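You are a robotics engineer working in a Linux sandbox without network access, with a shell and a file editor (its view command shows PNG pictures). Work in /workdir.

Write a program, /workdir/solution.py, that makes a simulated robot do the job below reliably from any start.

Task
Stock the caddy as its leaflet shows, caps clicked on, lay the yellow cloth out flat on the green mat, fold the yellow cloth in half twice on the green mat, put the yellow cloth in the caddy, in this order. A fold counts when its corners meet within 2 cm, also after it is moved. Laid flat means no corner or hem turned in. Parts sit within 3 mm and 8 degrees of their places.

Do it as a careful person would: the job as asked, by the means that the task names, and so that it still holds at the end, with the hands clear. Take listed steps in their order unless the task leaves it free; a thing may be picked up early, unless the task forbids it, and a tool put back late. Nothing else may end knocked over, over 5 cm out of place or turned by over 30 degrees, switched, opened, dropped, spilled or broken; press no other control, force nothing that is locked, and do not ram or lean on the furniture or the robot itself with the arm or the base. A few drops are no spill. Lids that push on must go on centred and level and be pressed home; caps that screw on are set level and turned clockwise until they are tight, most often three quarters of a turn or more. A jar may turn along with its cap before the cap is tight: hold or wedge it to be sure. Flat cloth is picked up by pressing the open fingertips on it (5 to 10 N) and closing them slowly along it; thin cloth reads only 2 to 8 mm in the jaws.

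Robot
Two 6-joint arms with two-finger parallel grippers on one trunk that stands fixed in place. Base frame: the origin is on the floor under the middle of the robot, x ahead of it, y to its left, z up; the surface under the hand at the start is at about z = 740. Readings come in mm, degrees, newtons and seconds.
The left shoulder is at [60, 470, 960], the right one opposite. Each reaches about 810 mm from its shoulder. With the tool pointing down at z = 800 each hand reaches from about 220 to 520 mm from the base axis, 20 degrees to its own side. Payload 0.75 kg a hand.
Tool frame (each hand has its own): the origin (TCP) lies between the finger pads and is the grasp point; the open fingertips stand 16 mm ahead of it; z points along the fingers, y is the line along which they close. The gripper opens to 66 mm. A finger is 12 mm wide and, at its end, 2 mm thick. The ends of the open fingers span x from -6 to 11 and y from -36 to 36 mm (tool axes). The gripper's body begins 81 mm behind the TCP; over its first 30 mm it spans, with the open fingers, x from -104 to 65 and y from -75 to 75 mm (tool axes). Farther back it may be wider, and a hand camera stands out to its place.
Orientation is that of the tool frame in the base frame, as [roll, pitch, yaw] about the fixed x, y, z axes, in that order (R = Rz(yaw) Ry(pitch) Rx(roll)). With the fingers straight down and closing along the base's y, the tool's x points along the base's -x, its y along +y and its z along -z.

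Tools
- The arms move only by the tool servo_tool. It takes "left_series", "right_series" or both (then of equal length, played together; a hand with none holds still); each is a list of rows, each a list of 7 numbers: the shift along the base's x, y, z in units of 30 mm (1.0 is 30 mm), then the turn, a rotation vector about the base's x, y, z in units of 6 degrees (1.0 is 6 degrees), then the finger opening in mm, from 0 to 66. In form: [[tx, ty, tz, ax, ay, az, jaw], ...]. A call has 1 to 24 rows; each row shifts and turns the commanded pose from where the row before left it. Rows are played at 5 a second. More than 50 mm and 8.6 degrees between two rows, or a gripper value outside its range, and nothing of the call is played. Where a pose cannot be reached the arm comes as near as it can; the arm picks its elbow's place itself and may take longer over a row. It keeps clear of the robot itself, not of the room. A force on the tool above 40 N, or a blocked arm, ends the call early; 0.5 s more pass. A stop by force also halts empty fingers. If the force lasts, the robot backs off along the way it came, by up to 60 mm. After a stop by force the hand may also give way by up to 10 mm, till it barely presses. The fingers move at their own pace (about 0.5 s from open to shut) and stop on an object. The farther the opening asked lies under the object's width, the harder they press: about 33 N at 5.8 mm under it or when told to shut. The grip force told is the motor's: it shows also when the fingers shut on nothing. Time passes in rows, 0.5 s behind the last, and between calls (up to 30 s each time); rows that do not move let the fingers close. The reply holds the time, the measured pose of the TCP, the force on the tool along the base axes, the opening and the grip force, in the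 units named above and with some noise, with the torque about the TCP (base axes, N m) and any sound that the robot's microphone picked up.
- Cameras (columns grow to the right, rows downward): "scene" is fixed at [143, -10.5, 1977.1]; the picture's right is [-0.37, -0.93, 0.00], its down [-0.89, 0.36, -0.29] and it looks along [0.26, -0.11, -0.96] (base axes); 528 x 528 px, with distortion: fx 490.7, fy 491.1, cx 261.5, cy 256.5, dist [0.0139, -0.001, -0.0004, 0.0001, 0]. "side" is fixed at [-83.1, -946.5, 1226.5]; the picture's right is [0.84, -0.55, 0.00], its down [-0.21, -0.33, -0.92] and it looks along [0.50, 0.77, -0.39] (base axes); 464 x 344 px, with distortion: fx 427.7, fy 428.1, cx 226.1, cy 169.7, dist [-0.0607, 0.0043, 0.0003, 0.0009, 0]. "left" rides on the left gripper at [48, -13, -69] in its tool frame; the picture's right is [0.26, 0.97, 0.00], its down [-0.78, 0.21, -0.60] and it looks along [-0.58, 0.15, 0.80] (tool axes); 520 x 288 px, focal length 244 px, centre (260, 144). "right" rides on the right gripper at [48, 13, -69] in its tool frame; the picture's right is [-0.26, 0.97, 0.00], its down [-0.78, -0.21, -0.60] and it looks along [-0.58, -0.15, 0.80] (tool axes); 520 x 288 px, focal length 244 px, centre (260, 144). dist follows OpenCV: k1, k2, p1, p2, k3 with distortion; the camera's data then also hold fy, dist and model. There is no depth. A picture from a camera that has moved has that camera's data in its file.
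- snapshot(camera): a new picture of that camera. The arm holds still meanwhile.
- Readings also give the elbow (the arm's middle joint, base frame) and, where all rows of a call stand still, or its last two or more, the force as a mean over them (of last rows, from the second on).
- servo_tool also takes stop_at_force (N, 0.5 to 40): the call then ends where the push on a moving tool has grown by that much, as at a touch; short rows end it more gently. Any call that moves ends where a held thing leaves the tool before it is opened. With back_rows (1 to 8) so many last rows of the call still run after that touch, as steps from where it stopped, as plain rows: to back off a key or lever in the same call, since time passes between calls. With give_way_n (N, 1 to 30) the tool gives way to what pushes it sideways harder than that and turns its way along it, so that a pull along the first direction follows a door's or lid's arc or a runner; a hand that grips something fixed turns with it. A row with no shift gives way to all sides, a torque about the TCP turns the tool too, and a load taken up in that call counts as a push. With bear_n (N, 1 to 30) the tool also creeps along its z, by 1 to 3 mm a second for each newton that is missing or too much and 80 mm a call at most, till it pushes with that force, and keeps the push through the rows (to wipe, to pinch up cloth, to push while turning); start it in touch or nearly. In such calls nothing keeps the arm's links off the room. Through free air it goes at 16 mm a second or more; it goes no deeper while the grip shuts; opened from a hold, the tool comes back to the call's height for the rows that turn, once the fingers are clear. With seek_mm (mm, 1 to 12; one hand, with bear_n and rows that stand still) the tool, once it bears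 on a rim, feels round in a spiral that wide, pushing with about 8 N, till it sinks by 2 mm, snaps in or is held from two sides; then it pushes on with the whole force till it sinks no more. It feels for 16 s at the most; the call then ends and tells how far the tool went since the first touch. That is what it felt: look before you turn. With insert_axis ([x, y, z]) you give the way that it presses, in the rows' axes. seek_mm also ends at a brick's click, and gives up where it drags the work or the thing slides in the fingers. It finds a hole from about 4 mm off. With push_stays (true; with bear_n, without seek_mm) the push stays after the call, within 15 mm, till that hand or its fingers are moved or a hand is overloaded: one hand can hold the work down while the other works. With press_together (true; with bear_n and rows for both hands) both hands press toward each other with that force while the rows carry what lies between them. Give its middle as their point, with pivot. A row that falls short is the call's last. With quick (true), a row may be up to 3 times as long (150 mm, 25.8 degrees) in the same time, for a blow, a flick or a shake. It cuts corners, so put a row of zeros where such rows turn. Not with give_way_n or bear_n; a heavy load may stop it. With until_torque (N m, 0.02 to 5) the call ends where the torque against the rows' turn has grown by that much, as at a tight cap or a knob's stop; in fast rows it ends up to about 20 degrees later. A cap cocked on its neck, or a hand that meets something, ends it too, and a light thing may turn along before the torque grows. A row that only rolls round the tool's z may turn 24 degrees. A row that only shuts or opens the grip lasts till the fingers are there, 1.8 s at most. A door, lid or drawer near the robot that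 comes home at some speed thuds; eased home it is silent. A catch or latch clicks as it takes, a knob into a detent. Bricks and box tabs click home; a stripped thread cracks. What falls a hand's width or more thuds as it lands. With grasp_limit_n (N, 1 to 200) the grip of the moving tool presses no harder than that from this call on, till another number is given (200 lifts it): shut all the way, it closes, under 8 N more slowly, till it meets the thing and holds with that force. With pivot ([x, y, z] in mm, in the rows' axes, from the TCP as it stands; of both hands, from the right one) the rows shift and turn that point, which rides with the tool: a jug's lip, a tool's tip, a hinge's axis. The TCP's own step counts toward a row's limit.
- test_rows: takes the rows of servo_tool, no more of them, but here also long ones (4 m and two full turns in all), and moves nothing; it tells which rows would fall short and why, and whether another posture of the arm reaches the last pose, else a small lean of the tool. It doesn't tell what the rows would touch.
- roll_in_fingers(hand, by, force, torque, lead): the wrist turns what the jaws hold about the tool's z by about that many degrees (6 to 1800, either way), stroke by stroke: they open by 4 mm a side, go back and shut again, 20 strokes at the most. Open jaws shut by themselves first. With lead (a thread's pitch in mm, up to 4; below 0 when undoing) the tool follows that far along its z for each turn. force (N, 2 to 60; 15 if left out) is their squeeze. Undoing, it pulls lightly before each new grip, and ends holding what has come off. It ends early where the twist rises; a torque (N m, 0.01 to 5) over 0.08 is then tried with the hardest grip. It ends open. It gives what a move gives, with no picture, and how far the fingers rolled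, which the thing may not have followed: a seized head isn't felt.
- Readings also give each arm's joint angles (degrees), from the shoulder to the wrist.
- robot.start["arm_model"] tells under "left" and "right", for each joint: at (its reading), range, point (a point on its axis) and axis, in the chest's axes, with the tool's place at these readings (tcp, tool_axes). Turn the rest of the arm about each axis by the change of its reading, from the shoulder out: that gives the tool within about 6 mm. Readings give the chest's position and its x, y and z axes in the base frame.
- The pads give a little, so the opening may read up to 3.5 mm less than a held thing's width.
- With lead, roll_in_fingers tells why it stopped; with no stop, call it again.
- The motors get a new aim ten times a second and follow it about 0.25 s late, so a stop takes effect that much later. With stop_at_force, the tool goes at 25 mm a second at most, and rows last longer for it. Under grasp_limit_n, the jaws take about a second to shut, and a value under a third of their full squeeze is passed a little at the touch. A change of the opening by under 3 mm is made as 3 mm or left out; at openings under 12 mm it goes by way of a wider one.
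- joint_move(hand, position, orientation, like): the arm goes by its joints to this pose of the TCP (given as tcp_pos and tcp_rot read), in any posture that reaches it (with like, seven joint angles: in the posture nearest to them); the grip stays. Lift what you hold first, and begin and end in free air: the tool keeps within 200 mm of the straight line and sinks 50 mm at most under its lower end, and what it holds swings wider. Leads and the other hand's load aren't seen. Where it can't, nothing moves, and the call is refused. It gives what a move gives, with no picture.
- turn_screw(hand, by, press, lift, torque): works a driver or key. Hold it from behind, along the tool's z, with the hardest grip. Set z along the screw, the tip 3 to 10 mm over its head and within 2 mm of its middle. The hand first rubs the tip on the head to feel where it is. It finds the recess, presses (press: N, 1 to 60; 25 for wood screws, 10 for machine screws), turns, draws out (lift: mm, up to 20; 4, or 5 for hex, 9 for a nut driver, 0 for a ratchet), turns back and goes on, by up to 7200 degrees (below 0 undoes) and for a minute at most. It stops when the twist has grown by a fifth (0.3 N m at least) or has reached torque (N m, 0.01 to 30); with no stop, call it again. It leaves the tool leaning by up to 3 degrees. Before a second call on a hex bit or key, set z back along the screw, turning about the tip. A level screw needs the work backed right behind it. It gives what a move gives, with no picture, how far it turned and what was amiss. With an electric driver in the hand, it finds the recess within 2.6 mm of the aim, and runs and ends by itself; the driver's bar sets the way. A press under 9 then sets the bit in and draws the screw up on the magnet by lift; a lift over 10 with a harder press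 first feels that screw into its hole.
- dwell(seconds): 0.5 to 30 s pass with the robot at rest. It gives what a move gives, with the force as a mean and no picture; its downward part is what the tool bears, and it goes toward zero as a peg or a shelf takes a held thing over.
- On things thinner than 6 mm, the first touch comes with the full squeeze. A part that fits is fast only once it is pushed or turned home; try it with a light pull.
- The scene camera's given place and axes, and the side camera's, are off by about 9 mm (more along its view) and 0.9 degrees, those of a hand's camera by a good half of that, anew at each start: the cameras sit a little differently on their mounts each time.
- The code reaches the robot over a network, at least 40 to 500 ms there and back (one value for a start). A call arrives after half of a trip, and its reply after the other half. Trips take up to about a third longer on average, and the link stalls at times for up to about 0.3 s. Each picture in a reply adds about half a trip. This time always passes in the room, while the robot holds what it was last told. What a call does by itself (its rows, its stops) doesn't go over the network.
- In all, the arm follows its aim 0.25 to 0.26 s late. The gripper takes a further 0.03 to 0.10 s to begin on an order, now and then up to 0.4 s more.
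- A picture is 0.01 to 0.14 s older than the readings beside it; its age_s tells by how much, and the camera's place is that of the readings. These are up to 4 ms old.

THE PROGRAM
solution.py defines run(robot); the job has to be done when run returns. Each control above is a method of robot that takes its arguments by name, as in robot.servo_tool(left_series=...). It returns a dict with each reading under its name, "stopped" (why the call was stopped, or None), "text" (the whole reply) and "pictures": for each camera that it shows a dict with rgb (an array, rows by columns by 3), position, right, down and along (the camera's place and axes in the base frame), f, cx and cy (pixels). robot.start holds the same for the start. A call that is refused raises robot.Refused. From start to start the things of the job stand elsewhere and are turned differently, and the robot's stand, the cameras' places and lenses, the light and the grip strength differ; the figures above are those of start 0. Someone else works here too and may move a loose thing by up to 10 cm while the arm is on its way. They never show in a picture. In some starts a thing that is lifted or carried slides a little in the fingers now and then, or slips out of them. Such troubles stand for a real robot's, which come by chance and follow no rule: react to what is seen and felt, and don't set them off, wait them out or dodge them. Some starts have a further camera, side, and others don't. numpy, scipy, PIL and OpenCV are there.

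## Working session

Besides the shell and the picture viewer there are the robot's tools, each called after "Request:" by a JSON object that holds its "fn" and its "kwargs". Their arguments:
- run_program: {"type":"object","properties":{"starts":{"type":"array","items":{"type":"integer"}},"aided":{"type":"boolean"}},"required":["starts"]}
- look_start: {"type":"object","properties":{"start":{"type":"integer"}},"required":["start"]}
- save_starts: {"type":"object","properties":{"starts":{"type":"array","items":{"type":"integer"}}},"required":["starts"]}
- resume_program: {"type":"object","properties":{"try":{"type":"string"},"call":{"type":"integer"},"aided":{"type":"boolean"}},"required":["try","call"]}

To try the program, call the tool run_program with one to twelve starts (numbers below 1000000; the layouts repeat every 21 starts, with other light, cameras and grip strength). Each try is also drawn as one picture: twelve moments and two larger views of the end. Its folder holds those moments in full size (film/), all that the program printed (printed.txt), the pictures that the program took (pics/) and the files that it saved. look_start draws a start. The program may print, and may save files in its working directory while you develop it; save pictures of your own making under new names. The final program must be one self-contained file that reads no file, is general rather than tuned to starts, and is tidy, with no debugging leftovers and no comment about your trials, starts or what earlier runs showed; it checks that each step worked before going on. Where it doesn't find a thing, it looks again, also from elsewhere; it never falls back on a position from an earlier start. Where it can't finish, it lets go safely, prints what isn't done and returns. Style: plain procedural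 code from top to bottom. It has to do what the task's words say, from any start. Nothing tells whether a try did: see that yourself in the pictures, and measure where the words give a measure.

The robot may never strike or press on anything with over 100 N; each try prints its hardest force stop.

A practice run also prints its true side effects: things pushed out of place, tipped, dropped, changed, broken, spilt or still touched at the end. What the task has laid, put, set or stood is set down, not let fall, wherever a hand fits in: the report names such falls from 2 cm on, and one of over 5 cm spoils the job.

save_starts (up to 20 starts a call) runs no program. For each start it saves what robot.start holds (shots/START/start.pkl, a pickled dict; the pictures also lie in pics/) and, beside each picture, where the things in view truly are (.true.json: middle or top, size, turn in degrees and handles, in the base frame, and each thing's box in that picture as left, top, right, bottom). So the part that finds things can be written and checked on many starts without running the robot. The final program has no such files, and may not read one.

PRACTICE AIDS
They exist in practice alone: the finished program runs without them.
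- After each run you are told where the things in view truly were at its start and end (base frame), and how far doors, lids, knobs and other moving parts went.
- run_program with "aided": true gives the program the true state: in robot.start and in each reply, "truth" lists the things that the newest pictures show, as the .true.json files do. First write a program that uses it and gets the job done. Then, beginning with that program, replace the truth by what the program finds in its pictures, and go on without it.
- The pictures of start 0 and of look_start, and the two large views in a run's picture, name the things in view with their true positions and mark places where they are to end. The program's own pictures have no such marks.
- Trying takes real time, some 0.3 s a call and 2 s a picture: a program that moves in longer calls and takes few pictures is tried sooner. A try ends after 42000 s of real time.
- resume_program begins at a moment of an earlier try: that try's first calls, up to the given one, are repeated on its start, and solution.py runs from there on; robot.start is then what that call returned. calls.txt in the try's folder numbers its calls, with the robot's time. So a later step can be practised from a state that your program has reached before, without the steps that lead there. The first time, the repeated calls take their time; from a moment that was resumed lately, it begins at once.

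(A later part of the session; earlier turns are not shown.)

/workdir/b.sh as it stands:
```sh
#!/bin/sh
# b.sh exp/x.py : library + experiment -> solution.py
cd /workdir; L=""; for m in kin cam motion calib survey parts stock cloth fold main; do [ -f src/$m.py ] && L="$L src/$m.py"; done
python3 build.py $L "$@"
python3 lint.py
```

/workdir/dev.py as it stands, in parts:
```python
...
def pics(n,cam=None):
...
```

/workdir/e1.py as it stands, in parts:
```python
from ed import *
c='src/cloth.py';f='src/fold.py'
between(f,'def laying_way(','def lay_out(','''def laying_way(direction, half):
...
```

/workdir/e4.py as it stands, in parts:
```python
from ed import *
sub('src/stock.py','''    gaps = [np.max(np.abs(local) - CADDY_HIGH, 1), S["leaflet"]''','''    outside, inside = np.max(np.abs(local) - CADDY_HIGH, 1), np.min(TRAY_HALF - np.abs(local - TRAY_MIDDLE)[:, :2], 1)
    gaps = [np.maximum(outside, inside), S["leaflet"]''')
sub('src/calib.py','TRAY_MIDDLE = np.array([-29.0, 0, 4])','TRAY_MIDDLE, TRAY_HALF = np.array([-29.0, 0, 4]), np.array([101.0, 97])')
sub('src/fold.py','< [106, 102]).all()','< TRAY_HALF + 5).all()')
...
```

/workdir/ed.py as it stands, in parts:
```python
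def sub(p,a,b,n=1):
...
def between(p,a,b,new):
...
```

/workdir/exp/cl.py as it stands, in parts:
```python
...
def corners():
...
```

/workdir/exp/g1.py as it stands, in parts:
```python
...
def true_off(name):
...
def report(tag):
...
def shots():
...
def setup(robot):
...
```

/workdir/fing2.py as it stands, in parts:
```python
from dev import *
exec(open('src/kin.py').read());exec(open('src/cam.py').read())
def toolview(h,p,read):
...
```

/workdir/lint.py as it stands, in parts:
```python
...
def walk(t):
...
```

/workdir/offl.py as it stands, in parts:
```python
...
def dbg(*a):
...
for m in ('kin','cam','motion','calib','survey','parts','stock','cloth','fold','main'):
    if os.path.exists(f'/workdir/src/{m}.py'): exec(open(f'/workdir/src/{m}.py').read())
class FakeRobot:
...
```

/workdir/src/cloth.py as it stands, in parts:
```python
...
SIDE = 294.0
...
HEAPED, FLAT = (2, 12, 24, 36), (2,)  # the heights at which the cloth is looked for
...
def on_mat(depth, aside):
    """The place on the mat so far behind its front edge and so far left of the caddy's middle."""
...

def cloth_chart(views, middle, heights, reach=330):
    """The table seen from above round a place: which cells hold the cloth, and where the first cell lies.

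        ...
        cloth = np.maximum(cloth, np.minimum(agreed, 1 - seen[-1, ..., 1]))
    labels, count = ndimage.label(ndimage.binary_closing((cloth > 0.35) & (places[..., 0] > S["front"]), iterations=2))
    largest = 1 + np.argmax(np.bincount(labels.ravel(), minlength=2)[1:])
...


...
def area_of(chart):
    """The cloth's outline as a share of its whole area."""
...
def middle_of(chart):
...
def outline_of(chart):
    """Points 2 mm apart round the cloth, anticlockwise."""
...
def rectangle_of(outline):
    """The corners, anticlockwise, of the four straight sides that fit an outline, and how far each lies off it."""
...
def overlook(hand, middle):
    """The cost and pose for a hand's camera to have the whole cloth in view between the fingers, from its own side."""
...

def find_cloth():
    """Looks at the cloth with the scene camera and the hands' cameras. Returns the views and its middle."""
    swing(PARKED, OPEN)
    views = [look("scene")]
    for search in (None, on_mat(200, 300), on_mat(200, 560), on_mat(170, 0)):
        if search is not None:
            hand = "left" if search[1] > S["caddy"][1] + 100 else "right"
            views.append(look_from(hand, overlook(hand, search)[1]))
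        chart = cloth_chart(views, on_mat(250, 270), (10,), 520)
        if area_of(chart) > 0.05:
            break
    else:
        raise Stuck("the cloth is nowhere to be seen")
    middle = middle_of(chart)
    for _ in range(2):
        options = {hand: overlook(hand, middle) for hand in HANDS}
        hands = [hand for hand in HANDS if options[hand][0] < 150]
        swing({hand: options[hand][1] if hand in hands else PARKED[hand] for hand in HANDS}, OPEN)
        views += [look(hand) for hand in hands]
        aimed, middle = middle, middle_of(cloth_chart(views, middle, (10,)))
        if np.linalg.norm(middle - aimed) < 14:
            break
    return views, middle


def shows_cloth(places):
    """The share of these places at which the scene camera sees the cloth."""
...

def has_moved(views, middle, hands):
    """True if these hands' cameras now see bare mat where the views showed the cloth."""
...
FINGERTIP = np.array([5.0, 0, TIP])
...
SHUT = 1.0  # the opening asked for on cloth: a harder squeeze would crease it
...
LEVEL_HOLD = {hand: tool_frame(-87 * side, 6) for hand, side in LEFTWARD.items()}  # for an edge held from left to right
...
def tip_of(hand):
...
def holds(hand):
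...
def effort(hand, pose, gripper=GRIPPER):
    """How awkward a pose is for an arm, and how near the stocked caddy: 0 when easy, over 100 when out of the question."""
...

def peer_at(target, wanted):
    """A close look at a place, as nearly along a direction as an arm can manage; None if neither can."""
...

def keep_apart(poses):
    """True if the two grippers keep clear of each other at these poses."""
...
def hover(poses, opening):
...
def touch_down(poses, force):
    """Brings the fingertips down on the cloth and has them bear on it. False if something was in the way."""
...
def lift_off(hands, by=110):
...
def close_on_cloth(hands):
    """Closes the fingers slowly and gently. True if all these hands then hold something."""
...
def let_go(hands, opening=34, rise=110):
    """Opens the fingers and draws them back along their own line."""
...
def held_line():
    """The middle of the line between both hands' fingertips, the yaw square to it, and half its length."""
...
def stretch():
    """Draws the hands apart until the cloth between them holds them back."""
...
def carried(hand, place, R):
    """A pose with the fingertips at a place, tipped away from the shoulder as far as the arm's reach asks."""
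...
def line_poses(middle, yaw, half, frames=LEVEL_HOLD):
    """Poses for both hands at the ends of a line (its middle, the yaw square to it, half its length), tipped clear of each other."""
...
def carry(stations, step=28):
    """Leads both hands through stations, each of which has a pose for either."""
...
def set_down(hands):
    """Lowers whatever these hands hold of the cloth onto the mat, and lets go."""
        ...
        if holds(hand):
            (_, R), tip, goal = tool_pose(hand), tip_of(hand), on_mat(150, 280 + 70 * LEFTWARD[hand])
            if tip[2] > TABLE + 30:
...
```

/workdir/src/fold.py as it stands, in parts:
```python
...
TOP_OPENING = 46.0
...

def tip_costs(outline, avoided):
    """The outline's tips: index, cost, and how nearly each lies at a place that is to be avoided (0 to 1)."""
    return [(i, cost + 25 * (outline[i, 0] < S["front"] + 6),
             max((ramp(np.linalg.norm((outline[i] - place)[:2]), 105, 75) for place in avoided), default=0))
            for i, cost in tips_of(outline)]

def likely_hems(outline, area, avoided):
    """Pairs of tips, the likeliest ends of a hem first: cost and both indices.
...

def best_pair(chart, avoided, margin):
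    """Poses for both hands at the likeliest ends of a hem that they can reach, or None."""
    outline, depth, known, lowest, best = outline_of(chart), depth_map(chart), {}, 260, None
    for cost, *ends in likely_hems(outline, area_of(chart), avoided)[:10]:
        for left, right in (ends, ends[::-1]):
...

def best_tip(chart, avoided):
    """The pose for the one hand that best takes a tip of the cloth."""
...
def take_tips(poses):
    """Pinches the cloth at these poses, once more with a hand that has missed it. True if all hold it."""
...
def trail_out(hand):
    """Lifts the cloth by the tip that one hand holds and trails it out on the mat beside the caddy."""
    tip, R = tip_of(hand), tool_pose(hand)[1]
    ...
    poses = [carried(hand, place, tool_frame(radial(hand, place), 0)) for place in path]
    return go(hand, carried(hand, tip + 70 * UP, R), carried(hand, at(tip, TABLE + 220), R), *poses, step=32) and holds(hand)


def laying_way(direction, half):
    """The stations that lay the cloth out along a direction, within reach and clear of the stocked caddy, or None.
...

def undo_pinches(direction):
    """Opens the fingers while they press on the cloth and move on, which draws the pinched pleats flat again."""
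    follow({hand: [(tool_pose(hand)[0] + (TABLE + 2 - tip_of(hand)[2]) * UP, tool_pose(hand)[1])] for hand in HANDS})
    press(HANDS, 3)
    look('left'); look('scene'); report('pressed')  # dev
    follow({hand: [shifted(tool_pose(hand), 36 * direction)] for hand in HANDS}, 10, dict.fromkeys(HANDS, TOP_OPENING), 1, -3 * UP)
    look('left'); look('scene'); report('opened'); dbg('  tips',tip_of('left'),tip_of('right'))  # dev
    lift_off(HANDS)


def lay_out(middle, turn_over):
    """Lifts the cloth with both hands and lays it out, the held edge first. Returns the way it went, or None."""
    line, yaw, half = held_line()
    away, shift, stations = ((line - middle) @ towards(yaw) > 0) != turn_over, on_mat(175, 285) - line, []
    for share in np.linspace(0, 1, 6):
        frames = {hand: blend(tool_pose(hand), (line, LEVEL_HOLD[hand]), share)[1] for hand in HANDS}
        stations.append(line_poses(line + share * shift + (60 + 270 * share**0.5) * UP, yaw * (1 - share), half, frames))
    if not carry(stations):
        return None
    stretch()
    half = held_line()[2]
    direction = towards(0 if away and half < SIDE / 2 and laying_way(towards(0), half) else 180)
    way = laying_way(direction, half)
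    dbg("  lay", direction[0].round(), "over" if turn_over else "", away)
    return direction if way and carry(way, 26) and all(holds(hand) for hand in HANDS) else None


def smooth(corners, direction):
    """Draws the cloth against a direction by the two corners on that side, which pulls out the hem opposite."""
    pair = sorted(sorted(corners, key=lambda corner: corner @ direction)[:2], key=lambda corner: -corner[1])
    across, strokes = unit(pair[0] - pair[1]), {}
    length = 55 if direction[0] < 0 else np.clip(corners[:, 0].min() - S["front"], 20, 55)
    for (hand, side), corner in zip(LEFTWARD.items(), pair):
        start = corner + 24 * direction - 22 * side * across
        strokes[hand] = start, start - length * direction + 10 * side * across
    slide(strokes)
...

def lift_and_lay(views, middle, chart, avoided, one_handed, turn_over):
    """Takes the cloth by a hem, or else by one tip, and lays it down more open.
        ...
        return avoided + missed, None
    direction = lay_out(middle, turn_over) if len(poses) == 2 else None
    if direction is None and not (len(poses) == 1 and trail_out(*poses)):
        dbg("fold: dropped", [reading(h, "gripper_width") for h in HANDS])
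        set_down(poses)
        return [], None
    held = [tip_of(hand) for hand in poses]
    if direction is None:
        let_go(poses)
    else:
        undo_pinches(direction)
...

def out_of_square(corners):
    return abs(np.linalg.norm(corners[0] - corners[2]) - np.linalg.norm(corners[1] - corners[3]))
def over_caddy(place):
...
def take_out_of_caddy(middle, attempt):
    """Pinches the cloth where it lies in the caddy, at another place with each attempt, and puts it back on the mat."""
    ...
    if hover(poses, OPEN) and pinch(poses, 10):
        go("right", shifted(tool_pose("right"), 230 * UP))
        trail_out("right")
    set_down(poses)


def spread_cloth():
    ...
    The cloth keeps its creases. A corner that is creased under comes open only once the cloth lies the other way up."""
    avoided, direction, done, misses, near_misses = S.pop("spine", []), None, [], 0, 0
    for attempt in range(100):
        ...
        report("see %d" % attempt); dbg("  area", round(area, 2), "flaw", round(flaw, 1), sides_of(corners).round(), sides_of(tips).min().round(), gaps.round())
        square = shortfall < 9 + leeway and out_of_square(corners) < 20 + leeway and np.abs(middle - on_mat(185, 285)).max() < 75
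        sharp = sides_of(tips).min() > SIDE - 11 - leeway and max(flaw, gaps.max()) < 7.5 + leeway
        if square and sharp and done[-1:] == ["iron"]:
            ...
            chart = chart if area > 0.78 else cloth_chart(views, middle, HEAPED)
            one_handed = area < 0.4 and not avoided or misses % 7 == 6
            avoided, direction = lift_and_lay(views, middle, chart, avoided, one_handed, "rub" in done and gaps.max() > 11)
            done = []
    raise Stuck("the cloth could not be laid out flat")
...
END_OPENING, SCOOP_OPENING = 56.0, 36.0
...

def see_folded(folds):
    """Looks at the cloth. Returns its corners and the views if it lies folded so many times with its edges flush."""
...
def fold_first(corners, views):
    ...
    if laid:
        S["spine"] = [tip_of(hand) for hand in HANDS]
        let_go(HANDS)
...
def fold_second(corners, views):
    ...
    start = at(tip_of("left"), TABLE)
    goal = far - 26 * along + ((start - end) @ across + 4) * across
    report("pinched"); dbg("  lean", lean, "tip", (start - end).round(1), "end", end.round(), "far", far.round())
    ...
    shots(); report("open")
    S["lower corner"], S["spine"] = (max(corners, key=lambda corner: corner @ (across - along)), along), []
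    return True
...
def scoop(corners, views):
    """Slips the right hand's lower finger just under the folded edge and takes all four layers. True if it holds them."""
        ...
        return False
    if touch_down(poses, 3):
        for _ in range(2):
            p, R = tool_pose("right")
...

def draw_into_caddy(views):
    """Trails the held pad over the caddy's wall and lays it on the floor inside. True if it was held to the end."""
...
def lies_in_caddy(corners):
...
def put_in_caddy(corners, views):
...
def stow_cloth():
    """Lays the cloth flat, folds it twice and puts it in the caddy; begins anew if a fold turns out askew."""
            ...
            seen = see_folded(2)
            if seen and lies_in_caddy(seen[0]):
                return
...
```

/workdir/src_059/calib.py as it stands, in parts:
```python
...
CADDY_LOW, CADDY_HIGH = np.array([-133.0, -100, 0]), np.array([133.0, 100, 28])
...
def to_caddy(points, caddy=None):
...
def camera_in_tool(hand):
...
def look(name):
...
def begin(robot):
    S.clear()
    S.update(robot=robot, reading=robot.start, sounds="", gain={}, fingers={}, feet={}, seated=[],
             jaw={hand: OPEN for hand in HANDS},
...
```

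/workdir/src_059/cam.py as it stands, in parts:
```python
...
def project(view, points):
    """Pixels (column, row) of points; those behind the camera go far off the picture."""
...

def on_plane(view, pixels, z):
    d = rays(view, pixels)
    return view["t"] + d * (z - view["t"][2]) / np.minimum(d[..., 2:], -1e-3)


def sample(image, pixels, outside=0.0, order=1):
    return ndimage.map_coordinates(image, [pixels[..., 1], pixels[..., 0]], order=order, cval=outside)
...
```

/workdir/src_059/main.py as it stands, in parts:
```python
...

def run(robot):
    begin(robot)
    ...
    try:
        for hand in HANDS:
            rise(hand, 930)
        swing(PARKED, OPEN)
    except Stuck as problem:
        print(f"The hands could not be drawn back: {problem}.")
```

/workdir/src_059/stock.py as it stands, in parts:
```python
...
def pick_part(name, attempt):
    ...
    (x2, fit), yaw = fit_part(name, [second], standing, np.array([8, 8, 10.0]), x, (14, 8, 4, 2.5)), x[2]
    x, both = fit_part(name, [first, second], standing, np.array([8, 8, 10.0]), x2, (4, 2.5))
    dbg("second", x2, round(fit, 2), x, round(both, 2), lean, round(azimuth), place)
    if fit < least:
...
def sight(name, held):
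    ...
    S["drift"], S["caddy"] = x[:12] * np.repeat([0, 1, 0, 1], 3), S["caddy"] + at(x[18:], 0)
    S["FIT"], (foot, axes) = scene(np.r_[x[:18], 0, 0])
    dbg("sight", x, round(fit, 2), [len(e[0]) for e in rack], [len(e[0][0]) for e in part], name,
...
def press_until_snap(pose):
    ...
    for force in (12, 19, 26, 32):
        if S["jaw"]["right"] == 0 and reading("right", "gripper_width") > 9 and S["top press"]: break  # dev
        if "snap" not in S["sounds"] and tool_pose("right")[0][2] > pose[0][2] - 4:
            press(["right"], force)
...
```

View /workdir/v/a.jpg

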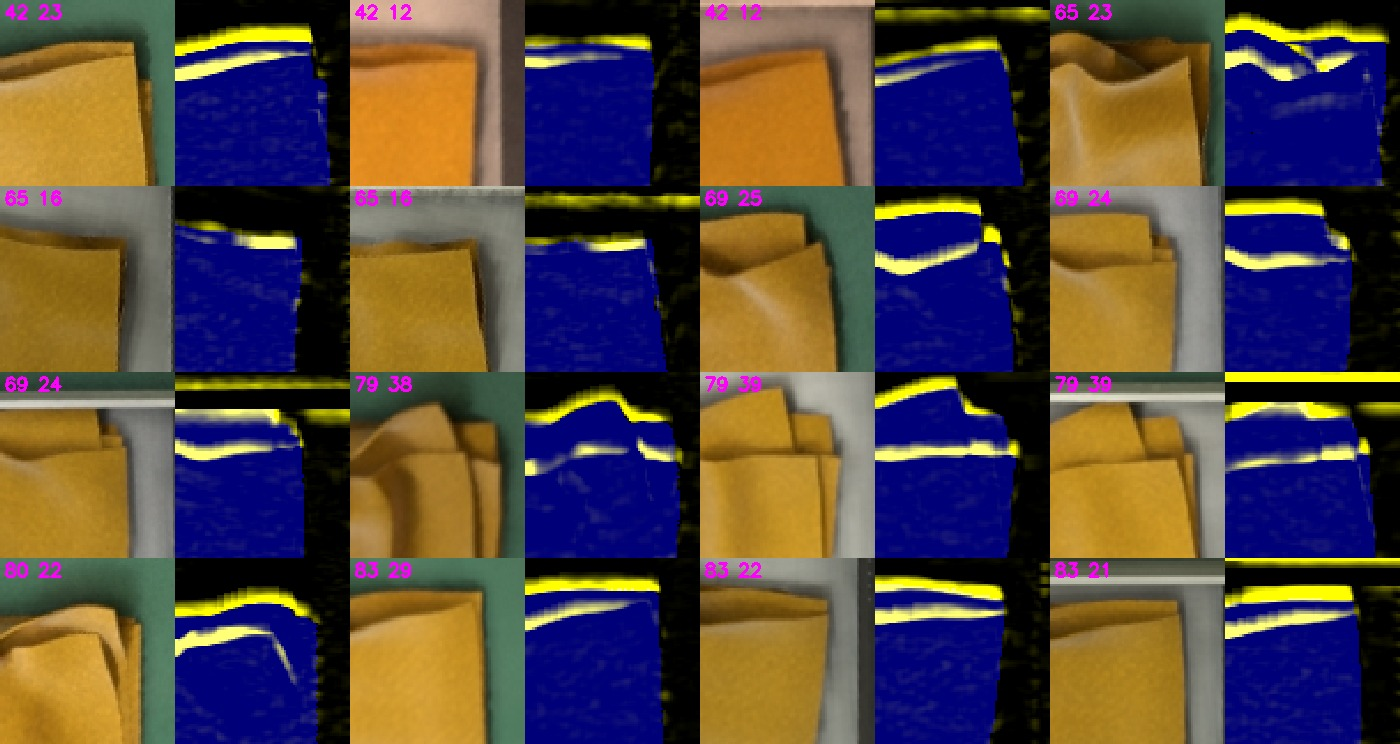

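```bash
cd /workdir && cat > e5.py <<'E'
from ed import *
c='src/cloth.py';f='src/fold.py'
sub(c,'''def cloth_chart(views''','''def over_mat(places):
    return (np.abs(places - on_mat(300, 240))[..., :2] < (300, 430)).all(-1)


def cloth_chart(views''')
sub(c,'(cloth > 0.35) & (places[..., 0] > S["front"])','(cloth > 0.35) & over_mat(places)')
between(c,'def peer_at','def keep_apart','''def peer_at(target, direction):
    """A close look at a place, as nearly along a direction as an arm can manage."""
    options = []
    for hand, azimuth, lean, distance in product(HANDS, range(-120, 1, 15), range(-35, 26, 10), (230, 290, 350)):
        camera, R = camera_in_tool(hand), tool_frame(azimuth, lean)
        pose = pose_with(camera["t"] + distance * camera["R"][:, 2], target, R)
        off_line = np.linalg.norm(R @ camera["R"][:, 2] - unit(direction))
        options.append((70 * off_line + distance / 8 + effort(hand, pose), hand, pose))
    cost, hand, pose = min(options, key=lambda option: option[0])
    dbg("  peer", hand, round(cost), pose[0].round(), (pose[1] @ camera_in_tool(hand)["R"][:, 2]).round(1))
    swing({other: PARKED[other] for other in HANDS if other != hand})
    swing({hand: shifted(pose, 40 * UP)}, OPEN)
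    go(hand, pose, rest=1)
    view = look(hand)
    lift_off([hand], 40)
    return view


''')
sub(f,'''def see_folded(folds)''','''def top_layer_lag(corners):
    """Looks closely at the pad's loose corners. Returns how far the top one lies within the layers under it.

    The top layer is the plain surface that ends at the pad's outline or at the shadow under its own hem."""
    i, steps = np.argmax(corners @ towards(45)), np.arange(-55, 20.0)
    corner, axes = corners[i] + 12 * UP, [unit(corners[i] - corners[i - k]) for k in (1, 3)]
    view = peer_at(corner - 18 * sum(axes), [0, -1, -2])
    pixels = project(view, corner + steps[:, None, None] * axes[0] + steps[:, None] * axes[1])
    cloth = sample(colour_map(view, "cloth"), pixels) > 0.4
    shade = np.log(ndimage.gaussian_filter(sample(view["rgb"][..., :2].mean(2), pixels), 0.8) + 5)
    plain = ndimage.binary_opening(cloth & (ndimage.grey_closing(shade, 9) - shade < 0.06), np.ones((9, 9)))
    if not plain.any():
        return np.inf
    top, all_layers = np.argwhere(largest_patch(plain)), np.argwhere(cloth)
    tip = top[top.sum(1).argmax()]
    dbg("  lag", all_layers[(all_layers > tip - 25).all(1)].max(0) - tip)
    return np.linalg.norm(all_layers[(all_layers > tip - 25).all(1)].max(0) - tip)


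def see_folded(folds)''')
sub(c,'''    labels, count = ndimage.label(ndimage.binary_closing((cloth > 0.35) & over_mat(places), iterations=2))
    largest = 1 + np.argmax(np.bincount(labels.ravel(), minlength=2)[1:])
    return ndimage.binary_fill_holes(labels == largest), places[0, 0]
''','''    cells = ndimage.binary_closing((cloth > 0.35) & over_mat(places), iterations=2)
    return ndimage.binary_fill_holes(largest_patch(cells)), places[0, 0]
''')
sub(c,'''def cloth_chart(views''','''def largest_patch(cells):
    labels = ndimage.label(cells)[0]
    return labels == 1 + np.argmax(np.bincount(labels.ravel(), minlength=2)[1:])


def cloth_chart(views''')
E
python3 e5.py; cat > t87.py <<'E'
from offl import *
import offl
offl.QUIET=False
D=pickle.load(open('padviews.pkl','rb'))
last=None
for d in D:
    S.update(d['S'])
    c=d['c'];m=c.mean(0)
    sp=np.linalg.norm(c[:,None]-c,axis=2).max()
    if d['tag']!='TOP' or sp>60: continue
    v=d['views'][0]
    offl.peer_at=lambda *a: v
    k=at(c.max(0),TABLE)-(0 if over_caddy(m) else 4)*UP
    cs=np.array([k,k-[147,0,0],k-[147,147,0],k-[0,147,0]])
    print(d['run'],over_caddy(m),round(sp),round(offl.top_layer_lag(cs)))
E
python3 t87.py
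```

```text
  lag [7 7]
054_start42 False 23 10
  lag [4 2]
054_start42 True 12 4
  lag [2 7]
054_start42 True 12 7
  lag [12 10]
054_start65 False 23 16
  lag [7 3]
054_start65 True 16 8
  lag [6 6]
054_start65 True 16 8
  lag [19  4]
054_start69 False 26 19
  lag [23  2]
054_start69 True 24 23
  lag [19  2]
054_start69 True 24 19
  lag [24 17]
054_start79 False 38 29
  lag [31 11]
054_start79 True 40 33
  lag [26 10]
054_start79 True 39 28
  lag [16 19]
054_start80 False 23 25
  lag [8 4]
054_start83 False 29 9
  lag [13  2]
054_start83 True 23 13
  lag [10  3]
054_start83 True 22 10
```

```bash
cd /workdir && cat > e6.py <<'E'
from ed import *
f='src/fold.py'
between(f,'def undo_pinches','def smooth','''def undo_pinches(direction):
    """Opens the fingers while they press on the cloth and move on, which draws the pinched pleats flat again."""
    follow({hand: [shifted(tool_pose(hand), (TABLE + 2 - tip_of(hand)[2]) * UP)] for hand in HANDS})
    press(HANDS, 3)
    follow({hand: [shifted(tool_pose(hand), 36 * direction)] for hand in HANDS},
           step=10, jaws=dict.fromkeys(HANDS, TOP_OPENING), rest=1, push=-3 * UP)
    lift_off(HANDS)


def lay_out(middle, turn_over):
    """Lifts the cloth with both hands and lays it out, the held edge last. Returns the way that edge went, or None."""
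    line, yaw, half = held_line()
    far, shift, stations = (line - middle) @ towards(yaw) > 0, on_mat(175, 285) - line, []
    for share in np.linspace(0, 1, 6):
        frames = {hand: blend(tool_pose(hand), (line, LEVEL_HOLD[hand]), share)[1] for hand in HANDS}
        stations.append(line_poses(line + share * shift + (60 + 270 * share**0.5) * UP, yaw * (1 - share), half, frames))
    if not carry(stations):
        return None
    stretch()
    half = held_line()[2]
    away = bool(far != turn_over and half < SIDE / 2 and laying_way(towards(0), half))
    direction, same_side_up = towards(0 if away else 180), away == far
    way = laying_way(direction, half)
    dbg("  lay", direction[0].round(), "same" if same_side_up else "over", "asked over" if turn_over else "")
    if not (way and carry(way if same_side_up else way[:-1], 26) and all(holds(hand) for hand in HANDS)):
        return None
    S["held"] = [tip_of(hand) for hand in HANDS]
    if same_side_up:
        undo_pinches(direction)
    else:
        let_go(HANDS)
    return direction


''')
between(f,'    direction = lay_out(middle, turn_over) if len','def out_of_square','''    direction = lay_out(middle, turn_over) if len(poses) == 2 else None
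    if direction is None and not (len(poses) == 1 and trail_out(*poses)):
        dbg("fold: dropped", [reading(h, "gripper_width") for h in HANDS])
        set_down(poses)
        S["held"] = []
    return direction


''')
sub(f,'''    return go(hand, carried(hand, tip + 70 * UP, R), carried(hand, at(tip, TABLE + 220), R), *poses, step=32) and holds(hand)
''','''    if not (go(hand, carried(hand, tip + 70 * UP, R), carried(hand, at(tip, TABLE + 220), R), *poses, step=32) and holds(hand)):
        return False
    S["held"] = [tip_of(hand)]
    let_go([hand])
    return True
''')
sub(f,'''trails it out on the mat beside the caddy."""''','''trails it out on the mat beside the caddy. True if it did."""''')
between(f,'def lift_and_lay','    direction = lay_out(middle, turn_over) if len','''def lift_and_lay(views, middle, chart, one_handed, turn_over):
    """Takes the cloth by a hem, or else by one tip, and lays it down more open, keeping off the places held last.

    Returns the direction in which it was laid if both hands did so."""
    poses = not one_handed and best_pair(chart, 12 if area_of(chart) > 0.56 else 16) or best_tip(chart)
    dbg("  grips", [(h, (p + R @ FINGERTIP).round()[:2], round(heading(np.cross(R[:, 1], UP)))) for h, (p, R) in poses.items()])
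    swing({hand: PARKED[hand] for hand in HANDS if hand not in poses})
    if not hover(poses, TOP_OPENING):
        S["held"] += [pose[0] for pose in poses.values()]
        return None
    if has_moved(views, middle, poses):
        S["held"] = []
        return None
    if not take_tips(poses):
        S["held"] += [pose[0] for hand, pose in poses.items() if not holds(hand)]
        let_go(poses)
        return None
''')
sub(f,'def tip_costs(outline, avoided):','def tip_costs(outline):')
sub(f,'at a place that is to be avoided (0 to 1)','at a place that was held last (0 to 1)')
sub(f,'for place in avoided), default=0))','for place in S["held"]), default=0))')
sub(f,'def likely_hems(outline, area, avoided):','def likely_hems(outline, area):')
sub(f,'tip_costs(outline, avoided)','tip_costs(outline)',0)
sub(f,'def best_pair(chart, avoided, margin):','def best_pair(chart, margin):')
sub(f,'likely_hems(outline, area_of(chart), avoided)','likely_hems(outline, area_of(chart))')
sub(f,'def best_tip(chart, avoided):','def best_tip(chart):')
sub(f,'avoided, direction, done, misses, near_misses = S.pop("spine", []), None, [], 0, 0','direction, done, misses, near_misses = None, [], 0, 0')
sub(f,'''            one_handed = area < 0.4 and not avoided or misses % 7 == 6
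            avoided, direction = lift_and_lay(views, middle, chart, avoided, one_handed, "rub" in done and gaps.max() > 11)
            done = []''','''            one_handed = area < 0.4 and not S["held"] or misses % 7 == 6
            direction, done = lift_and_lay(views, middle, chart, one_handed, "rub" in done and gaps.max() > 11), []''')
sub(f,'S["spine"] = [tip_of(hand) for hand in HANDS]','S["held"] = [tip_of(hand) for hand in HANDS]')
sub(f,'S["lower corner"], S["spine"] =','S["lower corner"], S["held"] =')
sub(f,'''        square = shortfall < 9 + leeway and out_of_square(corners) < 20 + leeway and np.abs(middle - on_mat(185, 285)).max() < 75
''','''        placed = np.abs(middle - on_mat(185, 300)).max() < 75 and to_caddy(corners)[:, 1].min() > CADDY_HIGH[1] + 8
        square = placed and shortfall < 9 + leeway and out_of_square(corners) < 20 + leeway
''')
sub(f,'''        go("right", shifted(tool_pose("right"), 230 * UP))
        trail_out("right")
    set_down(poses)''','''        go("right", shifted(tool_pose("right"), 230 * UP))
        trail_out("right")
    set_down(poses)
    S["held"] = []''')
sub('src/calib.py','feet={}, seated=[],','feet={}, seated=[], held=[],')
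sub(f,'far - 26 * along','far - 27 * along')
between(f,'    if touch_down(poses, 3):\n        for _ in range(2):','def draw_into_caddy','''    for bite in (6.5, 11) if touch_down(poses, 3) else ():
        for _ in range(2):
            p, R = tool_pose("right")
            go("right", (p + (edge + bite * inward - p - R @ lower) * [1, 1, 0], R), step=8, push=-0.5 * UP)
        dbg("  scooped", tool_pose("right")[0] + tool_pose("right")[1] @ lower - edge)
        if close_on_cloth(poses) and reading("right", "gripper_width") > 3.1:
            return True
        still(poses, np.linspace(12, SCOOP_OPENING, 4))
    let_go(poses)
    return False


''')
sub(f,'''            if seen and lies_in_caddy(seen[0]):''','''            if seen and lies_in_caddy(seen[0]) and top_layer_lag(seen[0]) < 18 + leeway:''')
E
python3 e6.py; grep -n "avoided\|spine" src/*.py; sed -n '/^def take_out_of_caddy/,/^# ---/p' src/fold.py
```

```text
def take_out_of_caddy(middle, attempt):
    """Pinches the cloth where it lies in the caddy, at another place with each attempt, and puts it back on the mat."""
    place = to_caddy(middle) + 60 * towards(90 + 137 * attempt)
    place = from_caddy(TRAY_MIDDLE + np.clip(place - TRAY_MIDDLE, -45, 45) * [1, 1, 0]) + 8 * UP
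    poses = {"right": tip_pose(place, S["caddy"][2], 10)}
    swing({"left": PARKED["left"]})
    if hover(poses, OPEN) and pinch(poses, 10):
        go("right", shifted(tool_pose("right"), 230 * UP))
        trail_out("right")
    set_down(poses)
    S["held"] = []


def spread_cloth():
    """Lays the cloth out flat. Returns its corners, with the views that show them.

    The cloth keeps its creases. A corner that is creased under comes open only once the cloth lies the other way up."""
    direction, done, misses, near_misses = None, [], 0, 0
    for attempt in range(100):
        views, middle = find_cloth()
        chart = cloth_chart(views, middle, FLAT)
        area, outline = area_of(chart), outline_of(chart)
        corners, flaw = rectangle_of(outline)
        tips, gaps = corner_tips(outline, corners)
        shortfall, leeway = SIDE - sides_of(corners).min(), np.interp(near_misses, (0, 10, 40, 60), (0, 1, 2, 10))
        report("see %d" % attempt); dbg("  area", round(area, 2), "flaw", round(flaw, 1), sides_of(corners).round(), sides_of(tips).min().round(), gaps.round())
        placed = np.abs(middle - on_mat(185, 300)).max() < 75 and to_caddy(corners)[:, 1].min() > CADDY_HIGH[1] + 8
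        square = placed and shortfall < 9 + leeway and out_of_square(corners) < 20 + leeway
        sharp = sides_of(tips).min() > SIDE - 11 - leeway and max(flaw, gaps.max()) < 7.5 + leeway
        if square and sharp and done[-1:] == ["iron"]:
            return corners, views
        if LOG.t > S["until"]: break  # dev
        near_misses += area > 0.94
        strokes = done.count("smooth")
        spread_out = area > 0.9 and shortfall < 12 and (strokes or direction is None or square and sharp)
        if spread_out and gaps.max() > 11 and done.count("rub") < 2 + (gaps.max() > 22) and "iron" not in done:
            rub_corner(outline, corners[gaps.argmax()], middle)
            done.append("rub")
        elif spread_out and gaps.max() < 24 and done.count("iron") < 1 + (gaps.max() < 11):
            for i in np.flatnonzero((gaps > 5.5) | (np.arange(4) == np.argmax(corners @ towards(135)))):
                iron_corner(outline, corners[i], middle)
            done.append("iron")
        elif direction is not None and shortfall < 80 and area > (0.7, 0.88, 0.88, 2)[strokes] and not (square and "iron" in done):
            smooth(corners, direction * (-1)**strokes)
            done.append("smooth")
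        elif over_caddy(middle):
            take_out_of_caddy(middle, attempt)
        else:
            misses = 0 if area > 0.58 else misses + 1
            chart = chart if area > 0.78 else cloth_chart(views, middle, HEAPED)
            one_handed = area < 0.4 and not S["held"] or misses % 7 == 6
            direction, done = lift_and_lay(views, middle, chart, one_handed, "rub" in done and gaps.max() > 11), []
    raise Stuck("the cloth could not be laid out flat")


# ---------------------------------------------------------------- folding the cloth and putting it away
```

```bash
cd /workdir && cat > e7.py <<'E'
from ed import *
c='src/cloth.py';f='src/fold.py';s='src/stock.py'
between(c,'def find_cloth','def shows_cloth','''def find_cloth():
    """Looks at the cloth with the scene camera and the hands' cameras. Returns the views and its middle."""
    swing(PARKED, OPEN)
    views = [look("scene")]
    for search in (None, on_mat(200, 300), on_mat(170, 0), on_mat(200, 560)):
        if search is not None:
            hand = "left" if search[1] > S["caddy"][1] + 100 else "right"
            swing({other: PARKED[other] for other in HANDS if other != hand})
            views = [look_from(hand, overlook(hand, search)[1]), look("scene")]
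        chart = cloth_chart(views, on_mat(250, 270), (10,), 520)
        for last in (False, True):
            if area_of(chart) > 0.05:
                aimed = middle_of(chart)
                options = {hand: overlook(hand, aimed) for hand in HANDS}
                hands = [hand for hand in HANDS if options[hand][0] < 150]
                swing({hand: options[hand][1] if hand in hands else PARKED[hand] for hand in HANDS}, OPEN)
                views += [look(hand) for hand in hands]
                chart = cloth_chart(views, aimed, (10,))
                if area_of(chart) > 0.05 and (last or np.linalg.norm(middle_of(chart) - aimed) < 14):
                    return views, middle_of(chart)
    raise Stuck("the cloth is nowhere to be seen")


''')
sub(s,'S["FIT"], (foot, axes) = scene(np.r_[x[:18], 0, 0])','foot, axes = scene(np.r_[x[:18], 0, 0])[1]')
sub(s,'''        if S["jaw"]["right"] == 0 and reading("right", "gripper_width") > 9 and S["top press"]: break  # dev\n''','')
sub('src/main.py','''def run(robot):''','''def draw_back():
    """Sets down whatever a hand still holds, and takes both hands clear."""
    for hand in HANDS:
        if reading(hand, "grasp_force") > 3 and reading(hand, "gripper_width") > SHUT + 0.6:
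            p, R = tool_pose(hand)
            go(hand, (at(p, TABLE + 25), R), step=10, stop_at_force=10)
            still([hand], [min(reading(hand, "gripper_width") + 20, OPEN)])
        rise(hand, 930)
    swing(PARKED, OPEN)


def run(robot):''')
sub('src/main.py','''        for hand in HANDS:
            rise(hand, 930)
        swing(PARKED, OPEN)
    except''','''        draw_back()
    except''')
E
python3 e7.py
cat > strip.py <<'E'
# strip.py [out]: src without the development lines -> final file
import ast,sys,re
DEV={'dbg','report','shots'}
src=''.join(open(f'/workdir/src/{m}.py').read().rstrip('\n')+'\n\n\n' for m in 'kin cam motion calib survey parts stock cloth fold main'.split())
lines=src.split('\n');drop=set(i for i,l in enumerate(lines) if l.endswith('# dev'))
keep=set()
for node in ast.walk(ast.parse(src)):
    if isinstance(node,ast.stmt) and not hasattr(node,'body'):
        dev=isinstance(node,ast.Expr) and isinstance(node.value,ast.Call) and getattr(node.value.func,'id','') in DEV
        (drop if dev else keep).update(range(node.lineno-1,node.end_lineno))
for i in sorted(drop&keep):
    if not lines[i].endswith('# dev'): print('MIXED',lines[i])
out='\n'.join(l for i,l in enumerate(lines) if i not in drop)
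out=re.sub(r'\n{4,}','\n\n\n',out).strip('\n')+'\n'
out=open('/workdir/src/head.txt').read()+out
tree=ast.parse(out)
names=[n.id for n in ast.walk(tree) if isinstance(n,ast.Name) and isinstance(n.ctx,ast.Load)]
for n in tree.body:
    ds=[n.name] if isinstance(n,(ast.FunctionDef,ast.ClassDef)) else [t.id for a in getattr(n,'targets',[]) for t in ast.walk(a) if isinstance(t,ast.Name)]
    for d in ds:
        if d not in names and d!='run': print('unused',d)
    if isinstance(n,ast.FunctionDef):
        st={x.id for x in ast.walk(n) if isinstance(x,ast.Name) and isinstance(x.ctx,ast.Store)}|{a.arg for x in ast.walk(n) if isinstance(x,ast.arguments) for a in x.args}
        ld={x.id for x in ast.walk(n) if isinstance(x,ast.Name) and isinstance(x.ctx,ast.Load)}
        if st-ld-{'_'}: print('unused in',n.name,st-ld-{'_'})
for k in set(re.findall(r'S\["([^"]+)"\]',out)):
    if out.count(f'"{k}"')<2 and f'{k}=' not in out: print('S key once',k)
open(sys.argv[1] if len(sys.argv)>1 else '/workdir/final.py','w').write(out)
print(len(out.split('\n')),'lines; longest',max(map(len,out.split('\n'))))
E
cat > src/head.txt <<'E'
"""Stocks the cleaning caddy, then lays the cloth out flat, folds it twice and puts it in the caddy.

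Both arms and their cameras are first calibrated on the caddy. Each part is found by its colours and outline, and is
steered into its seat under the eye of both hand cameras. The cloth is lifted and laid down until its outline is a
square with sharp corners. Each fold is looked at before the next step, and one that is askew is done anew.
"""

E
python3 strip.py; python3 lint.py final.py; cat lint.py
```

```text
unused on_plane
unused in pick_part {'both'}
unused in peer_at {'cost'}
unused in set_down {'R'}
2284 lines; longest 147
unused ['on_plane', 'run']
duplicates []
import ast,builtins,sys,symtable
src=open(sys.argv[1] if len(sys.argv)>1 else 'solution.py').read()
top=symtable.symtable(src,'s','exec');defined={s.get_name() for s in top.get_symbols() if s.is_assigned() or s.is_imported() or s.is_namespace()}
used=set()
def walk(t):
    for s in t.get_symbols():
        if s.is_referenced() and (s.is_global() or t is top):
            used.add(s.get_name())
            if s.get_name() not in defined and not hasattr(builtins,s.get_name()) and s.get_name()!='LOG': print('undefined',s.get_name(),'in',t.get_name())
    for c in t.get_children(): walk(c)
walk(top)
if len(sys.argv)>1: print('unused',sorted(defined-used))
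import collections,ast as _a
_c=collections.Counter(n.name for n in _a.parse(open('solution.py').read()).body if isinstance(n,_a.FunctionDef))
print('duplicates',[k for k,v in _c.items() if v>1 and k not in('run',)])
```

```bash
cd /workdir && python3 - <<'E'
from ed import *
between('src/cam.py','def on_plane','def sample','')
sub('src/stock.py','''    x, both = fit_part(name, [first, second], standing, np.array([8, 8, 10.0]), x2, (4, 2.5))
    dbg("second", x2, round(fit, 2), x, round(both, 2), lean''','''    x = fit_part(name, [first, second], standing, np.array([8, 8, 10.0]), x2, (4, 2.5))[0]
    dbg("second", x2, round(fit, 2), x, lean''')
sub('src/cloth.py','    cost, hand, pose = min(options, key=lambda option: option[0])\n    dbg("  peer", hand, round(cost),','    _, hand, pose = min(options, key=lambda option: option[0])\n    dbg("  peer", hand, round(_),')
sub('src/cloth.py','(_, R), tip, goal = tool_pose(hand), tip_of(hand), on_mat','tip, goal = tip_of(hand), on_mat')
open('offl.py','a').write('''
def on_plane(view, pixels, z):
    d = rays(view, pixels)
    return view["t"] + d * (z - view["t"][2]) / np.minimum(d[..., 2:], -1e-3)
''')
E
python3 strip.py; grep -n "rays(" src/*.py; cat > exp/g3.py <<'E'
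def run(robot):
    setup(robot)
    S.update(until=1450)
    for name in PROFILES:
        try: stock(name)
        except Stuck as e: print(e)
        dbg("DONE", name, true_off(name))
    rise("right", 930); print('stocked',S['seated'])
    try: stow_cloth(); print('stowed')
    except Stuck as e: print(e)
    draw_back(); shots(); report('END')
E
cat > fake.py <<'E'
# kinematic stand-in for smoke tests: poses follow rows, pictures come from a stored run
from offl import *
import offl,time
class Kin:
    Refused=RuntimeError
    def __init__(s,rep,pics_): s.rep=dict(rep); s.pics=pics_; s.q={h:np.delete(rep[h+'_joint angles'],2)*np.array([m,1,1,m,1,m]) for h,m in(('left',-1),('right',1))}; s.w=4.0
    def servo_tool(s,**kw):
        for h,m in (('left',-1),('right',1)):
            if h+'_series' not in kw: continue
            assert 1<=len(kw[h+'_series'])<=24
            p,R=chain(h,s.q[h])[2]
            for r in kw[h+'_series']:
                r=np.array(r); assert np.isfinite(r).all() and 0<=r[6]<=66,r
                p=p+30*r[:3];R=turn(6*r[3:6])@R; s.q[h]=joints_for(h,(p,R),s.q[h])
            s.rep[h+'_joint angles']=np.insert(s.q[h]*np.array([m,1,1,m,1,m]),2,0); s.rep[h+'_tcp_pos']=chain(h,s.q[h])[2][0]; s.rep[h+'_gripper_width']=max(r[6],s.w)
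        s.rep['stopped']=None; return dict(s.rep)
    def snapshot(s,camera): return {'pictures':{camera:s.pics[camera]}}
    def test_rows(s,**k): return {}
def stage(run,n):
    L=load(run)
    with open(run+'/state.pkl','rb') as f:
        while True:
            try: k,v=pickle.load(f)
            except EOFError: break
            if k<=n: st=v
    rep=[r for i,_,_,r in L if i<=n and 'time' in r][-1]; P={}
    for i,_,_,r in L:
        if i<=n: P.update(r.get('pictures') or {})
    S.clear();S.update(st[0]);S.update(robot=Kin(rep,P),reading=rep,fingers=dict.fromkeys(HANDS),until=1e9,leeway=0);S.setdefault('held',[])
offl.report=lambda t:print(t); offl.shots=lambda:0; offl.QUIET=False; offl.true_off=lambda n:None
class LOG: t=0
offl.LOG=LOG
E
cat > t88.py <<'E'
from fake import *
stage('runs/054_start83',306)
t=time.time();views,middle=find_cloth();print(middle,time.time()-t)
chart=cloth_chart(views,middle,FLAT);corners=rectangle_of(outline_of(chart))[0]
offl.has_moved=lambda *a:False
for over in (0,1,0):
    print(lift_and_lay(views,middle,chart,False,bool(over)),S['held'])
print(lift_and_lay(views,middle,chart,True,False),S['held'])
stage('runs/054_start83',363)
seen=see_folded(2);print(seen and seen[0]); S['leeway']=99; seen=see_folded(2)
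S['robot'].w=2.5;print(scoop(*seen));S['robot'].w=4.5;print(put_in_caddy(*seen))
stage('runs/054_start83',398);S['leeway']=99; seen=see_folded(2);t=time.time();print(top_layer_lag(seen[0]),time.time()-t)
take_out_of_caddy(seen[0].mean(0),0); draw_back()
E
python3 t88.py 2>&1 | cut -c1-200
```

```text
unused rays
2279 lines; longest 147
src/cam.py:12:def rays(view, pixels):
[439.16  16.23 740.  ] 0.23006892204284668
  hem 23 True
  grips [('left', array([341., 158.]), -95), ('right', array([ 323., -114.]), 87)]
pinch [('left', array([337.13, 163.42, 734.15]), 4.0), ('right', array([ 319.03, -119.97,  733.29]), 4.0)]
stretched 6 369
  lay -1.0 same 
[-1.  0.  0.] [array([357.78, 254.69, 741.02]), array([ 356.96, -109.74,  740.25])]
  hem 27 True
  grips [('left', array([564., 141.]), -90), ('right', array([ 547., -114.]), 93)]
pinch [('left', array([554.48, 146.23, 727.06]), 4.0), ('right', array([ 538.05, -119.92,  726.67]), 4.0)]
stretched 7 370
  lay -1.0 over asked over
[-1.  0.  0.] [array([353.82, 255.27, 754.09]), array([ 353.03, -110.3 ,  753.35])]
  hem 27 True
  grips [('left', array([564., 141.]), -90), ('right', array([ 547., -114.]), 93)]
pinch [('left', array([554.49, 146.24, 727.06]), 4.0), ('right', array([ 538.06, -119.94,  726.67]), 4.0)]
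stretched 7 370
  lay -1.0 over 
[-1.  0.  0.] [array([353.82, 255.14, 754.09]), array([ 353.03, -110.17,  753.35])]
  grips [('left', array([578., 117.]), -15)]
pinch [('left', array([568.03, 124.44, 725.41]), 4.0)]
None [array([432.44, 264.23, 772.67])]
FOLD2
  area 0 flaw 8.4 [157. 155. 145. 154.] [[285.0, 128.0], [441.0, 127.0], [430.0, 282.0], [285.0, 282.0]] [  -6.  -11.   -6. -170.]
[[284.65 128.25 740.  ]
 [441.37 126.95 740.  ]
 [430.35 281.84 740.  ]
 [285.   282.14 740.  ]]
FOLD2
  area 0 flaw 8.3 [157. 155. 145. 154.] [[285.0, 128.0], [441.0, 127.0], [430.0, 282.0], [285.0, 282.0]] [ -6. -11.  -6. -14.]
  scoop 0 5.539665381201274 539.5034902518425 141.8501667906976
  scooped [-0.01  6.19  6.66]
pinch [('right', array([362.56, 145.33, 759.49]), 2.5)]
  scooped [-0.83 10.28 -1.53]
pinch [('right', array([361.72, 149.51, 751.22]), 2.5)]
False
  scoop 0 5.539665381201274 539.5034902518425 141.8501667906976
  scooped [-0.01  6.16  6.66]
pinch [('right', array([362.56, 145.3 , 759.49]), 4.5)]
  caddy [-8.  0.  0.] 0.95
hang
laid
  tip [-31.9  -63.92  15.58]
True
FOLD2
  area 0 flaw 6.6 [146. 142. 146. 150.] [[398.0, -336.0], [544.0, -347.0], [559.0, -206.0], [414.0, -187.0]] [ -7.  -8. -13. -14.]
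  peer right 38 [ 532. -165.  885.] [ 0.  -0.4 -0.9]
  lag [3 1]
3.1622776601683795 0.10827231407165527
pinch [('right', array([ 474.46, -217.67,  740.39]), 4.0)]
```

```bash
cd /workdir && python3 - <<'E'
s=open('src/cam.py').read(); i=s.index('def rays'); j=s.index('def sample'); open('offl.py','a').write('\n'+s[i:j]); open('src/cam.py','w').write(s[:i]+s[j:])
E
python3 strip.py; ./b.sh exp/g1.py exp/g3.py; rm -rf src_062; cp -r src src_062
```

```text
2269 lines; longest 147
undefined _STATE in restore
duplicates []
```

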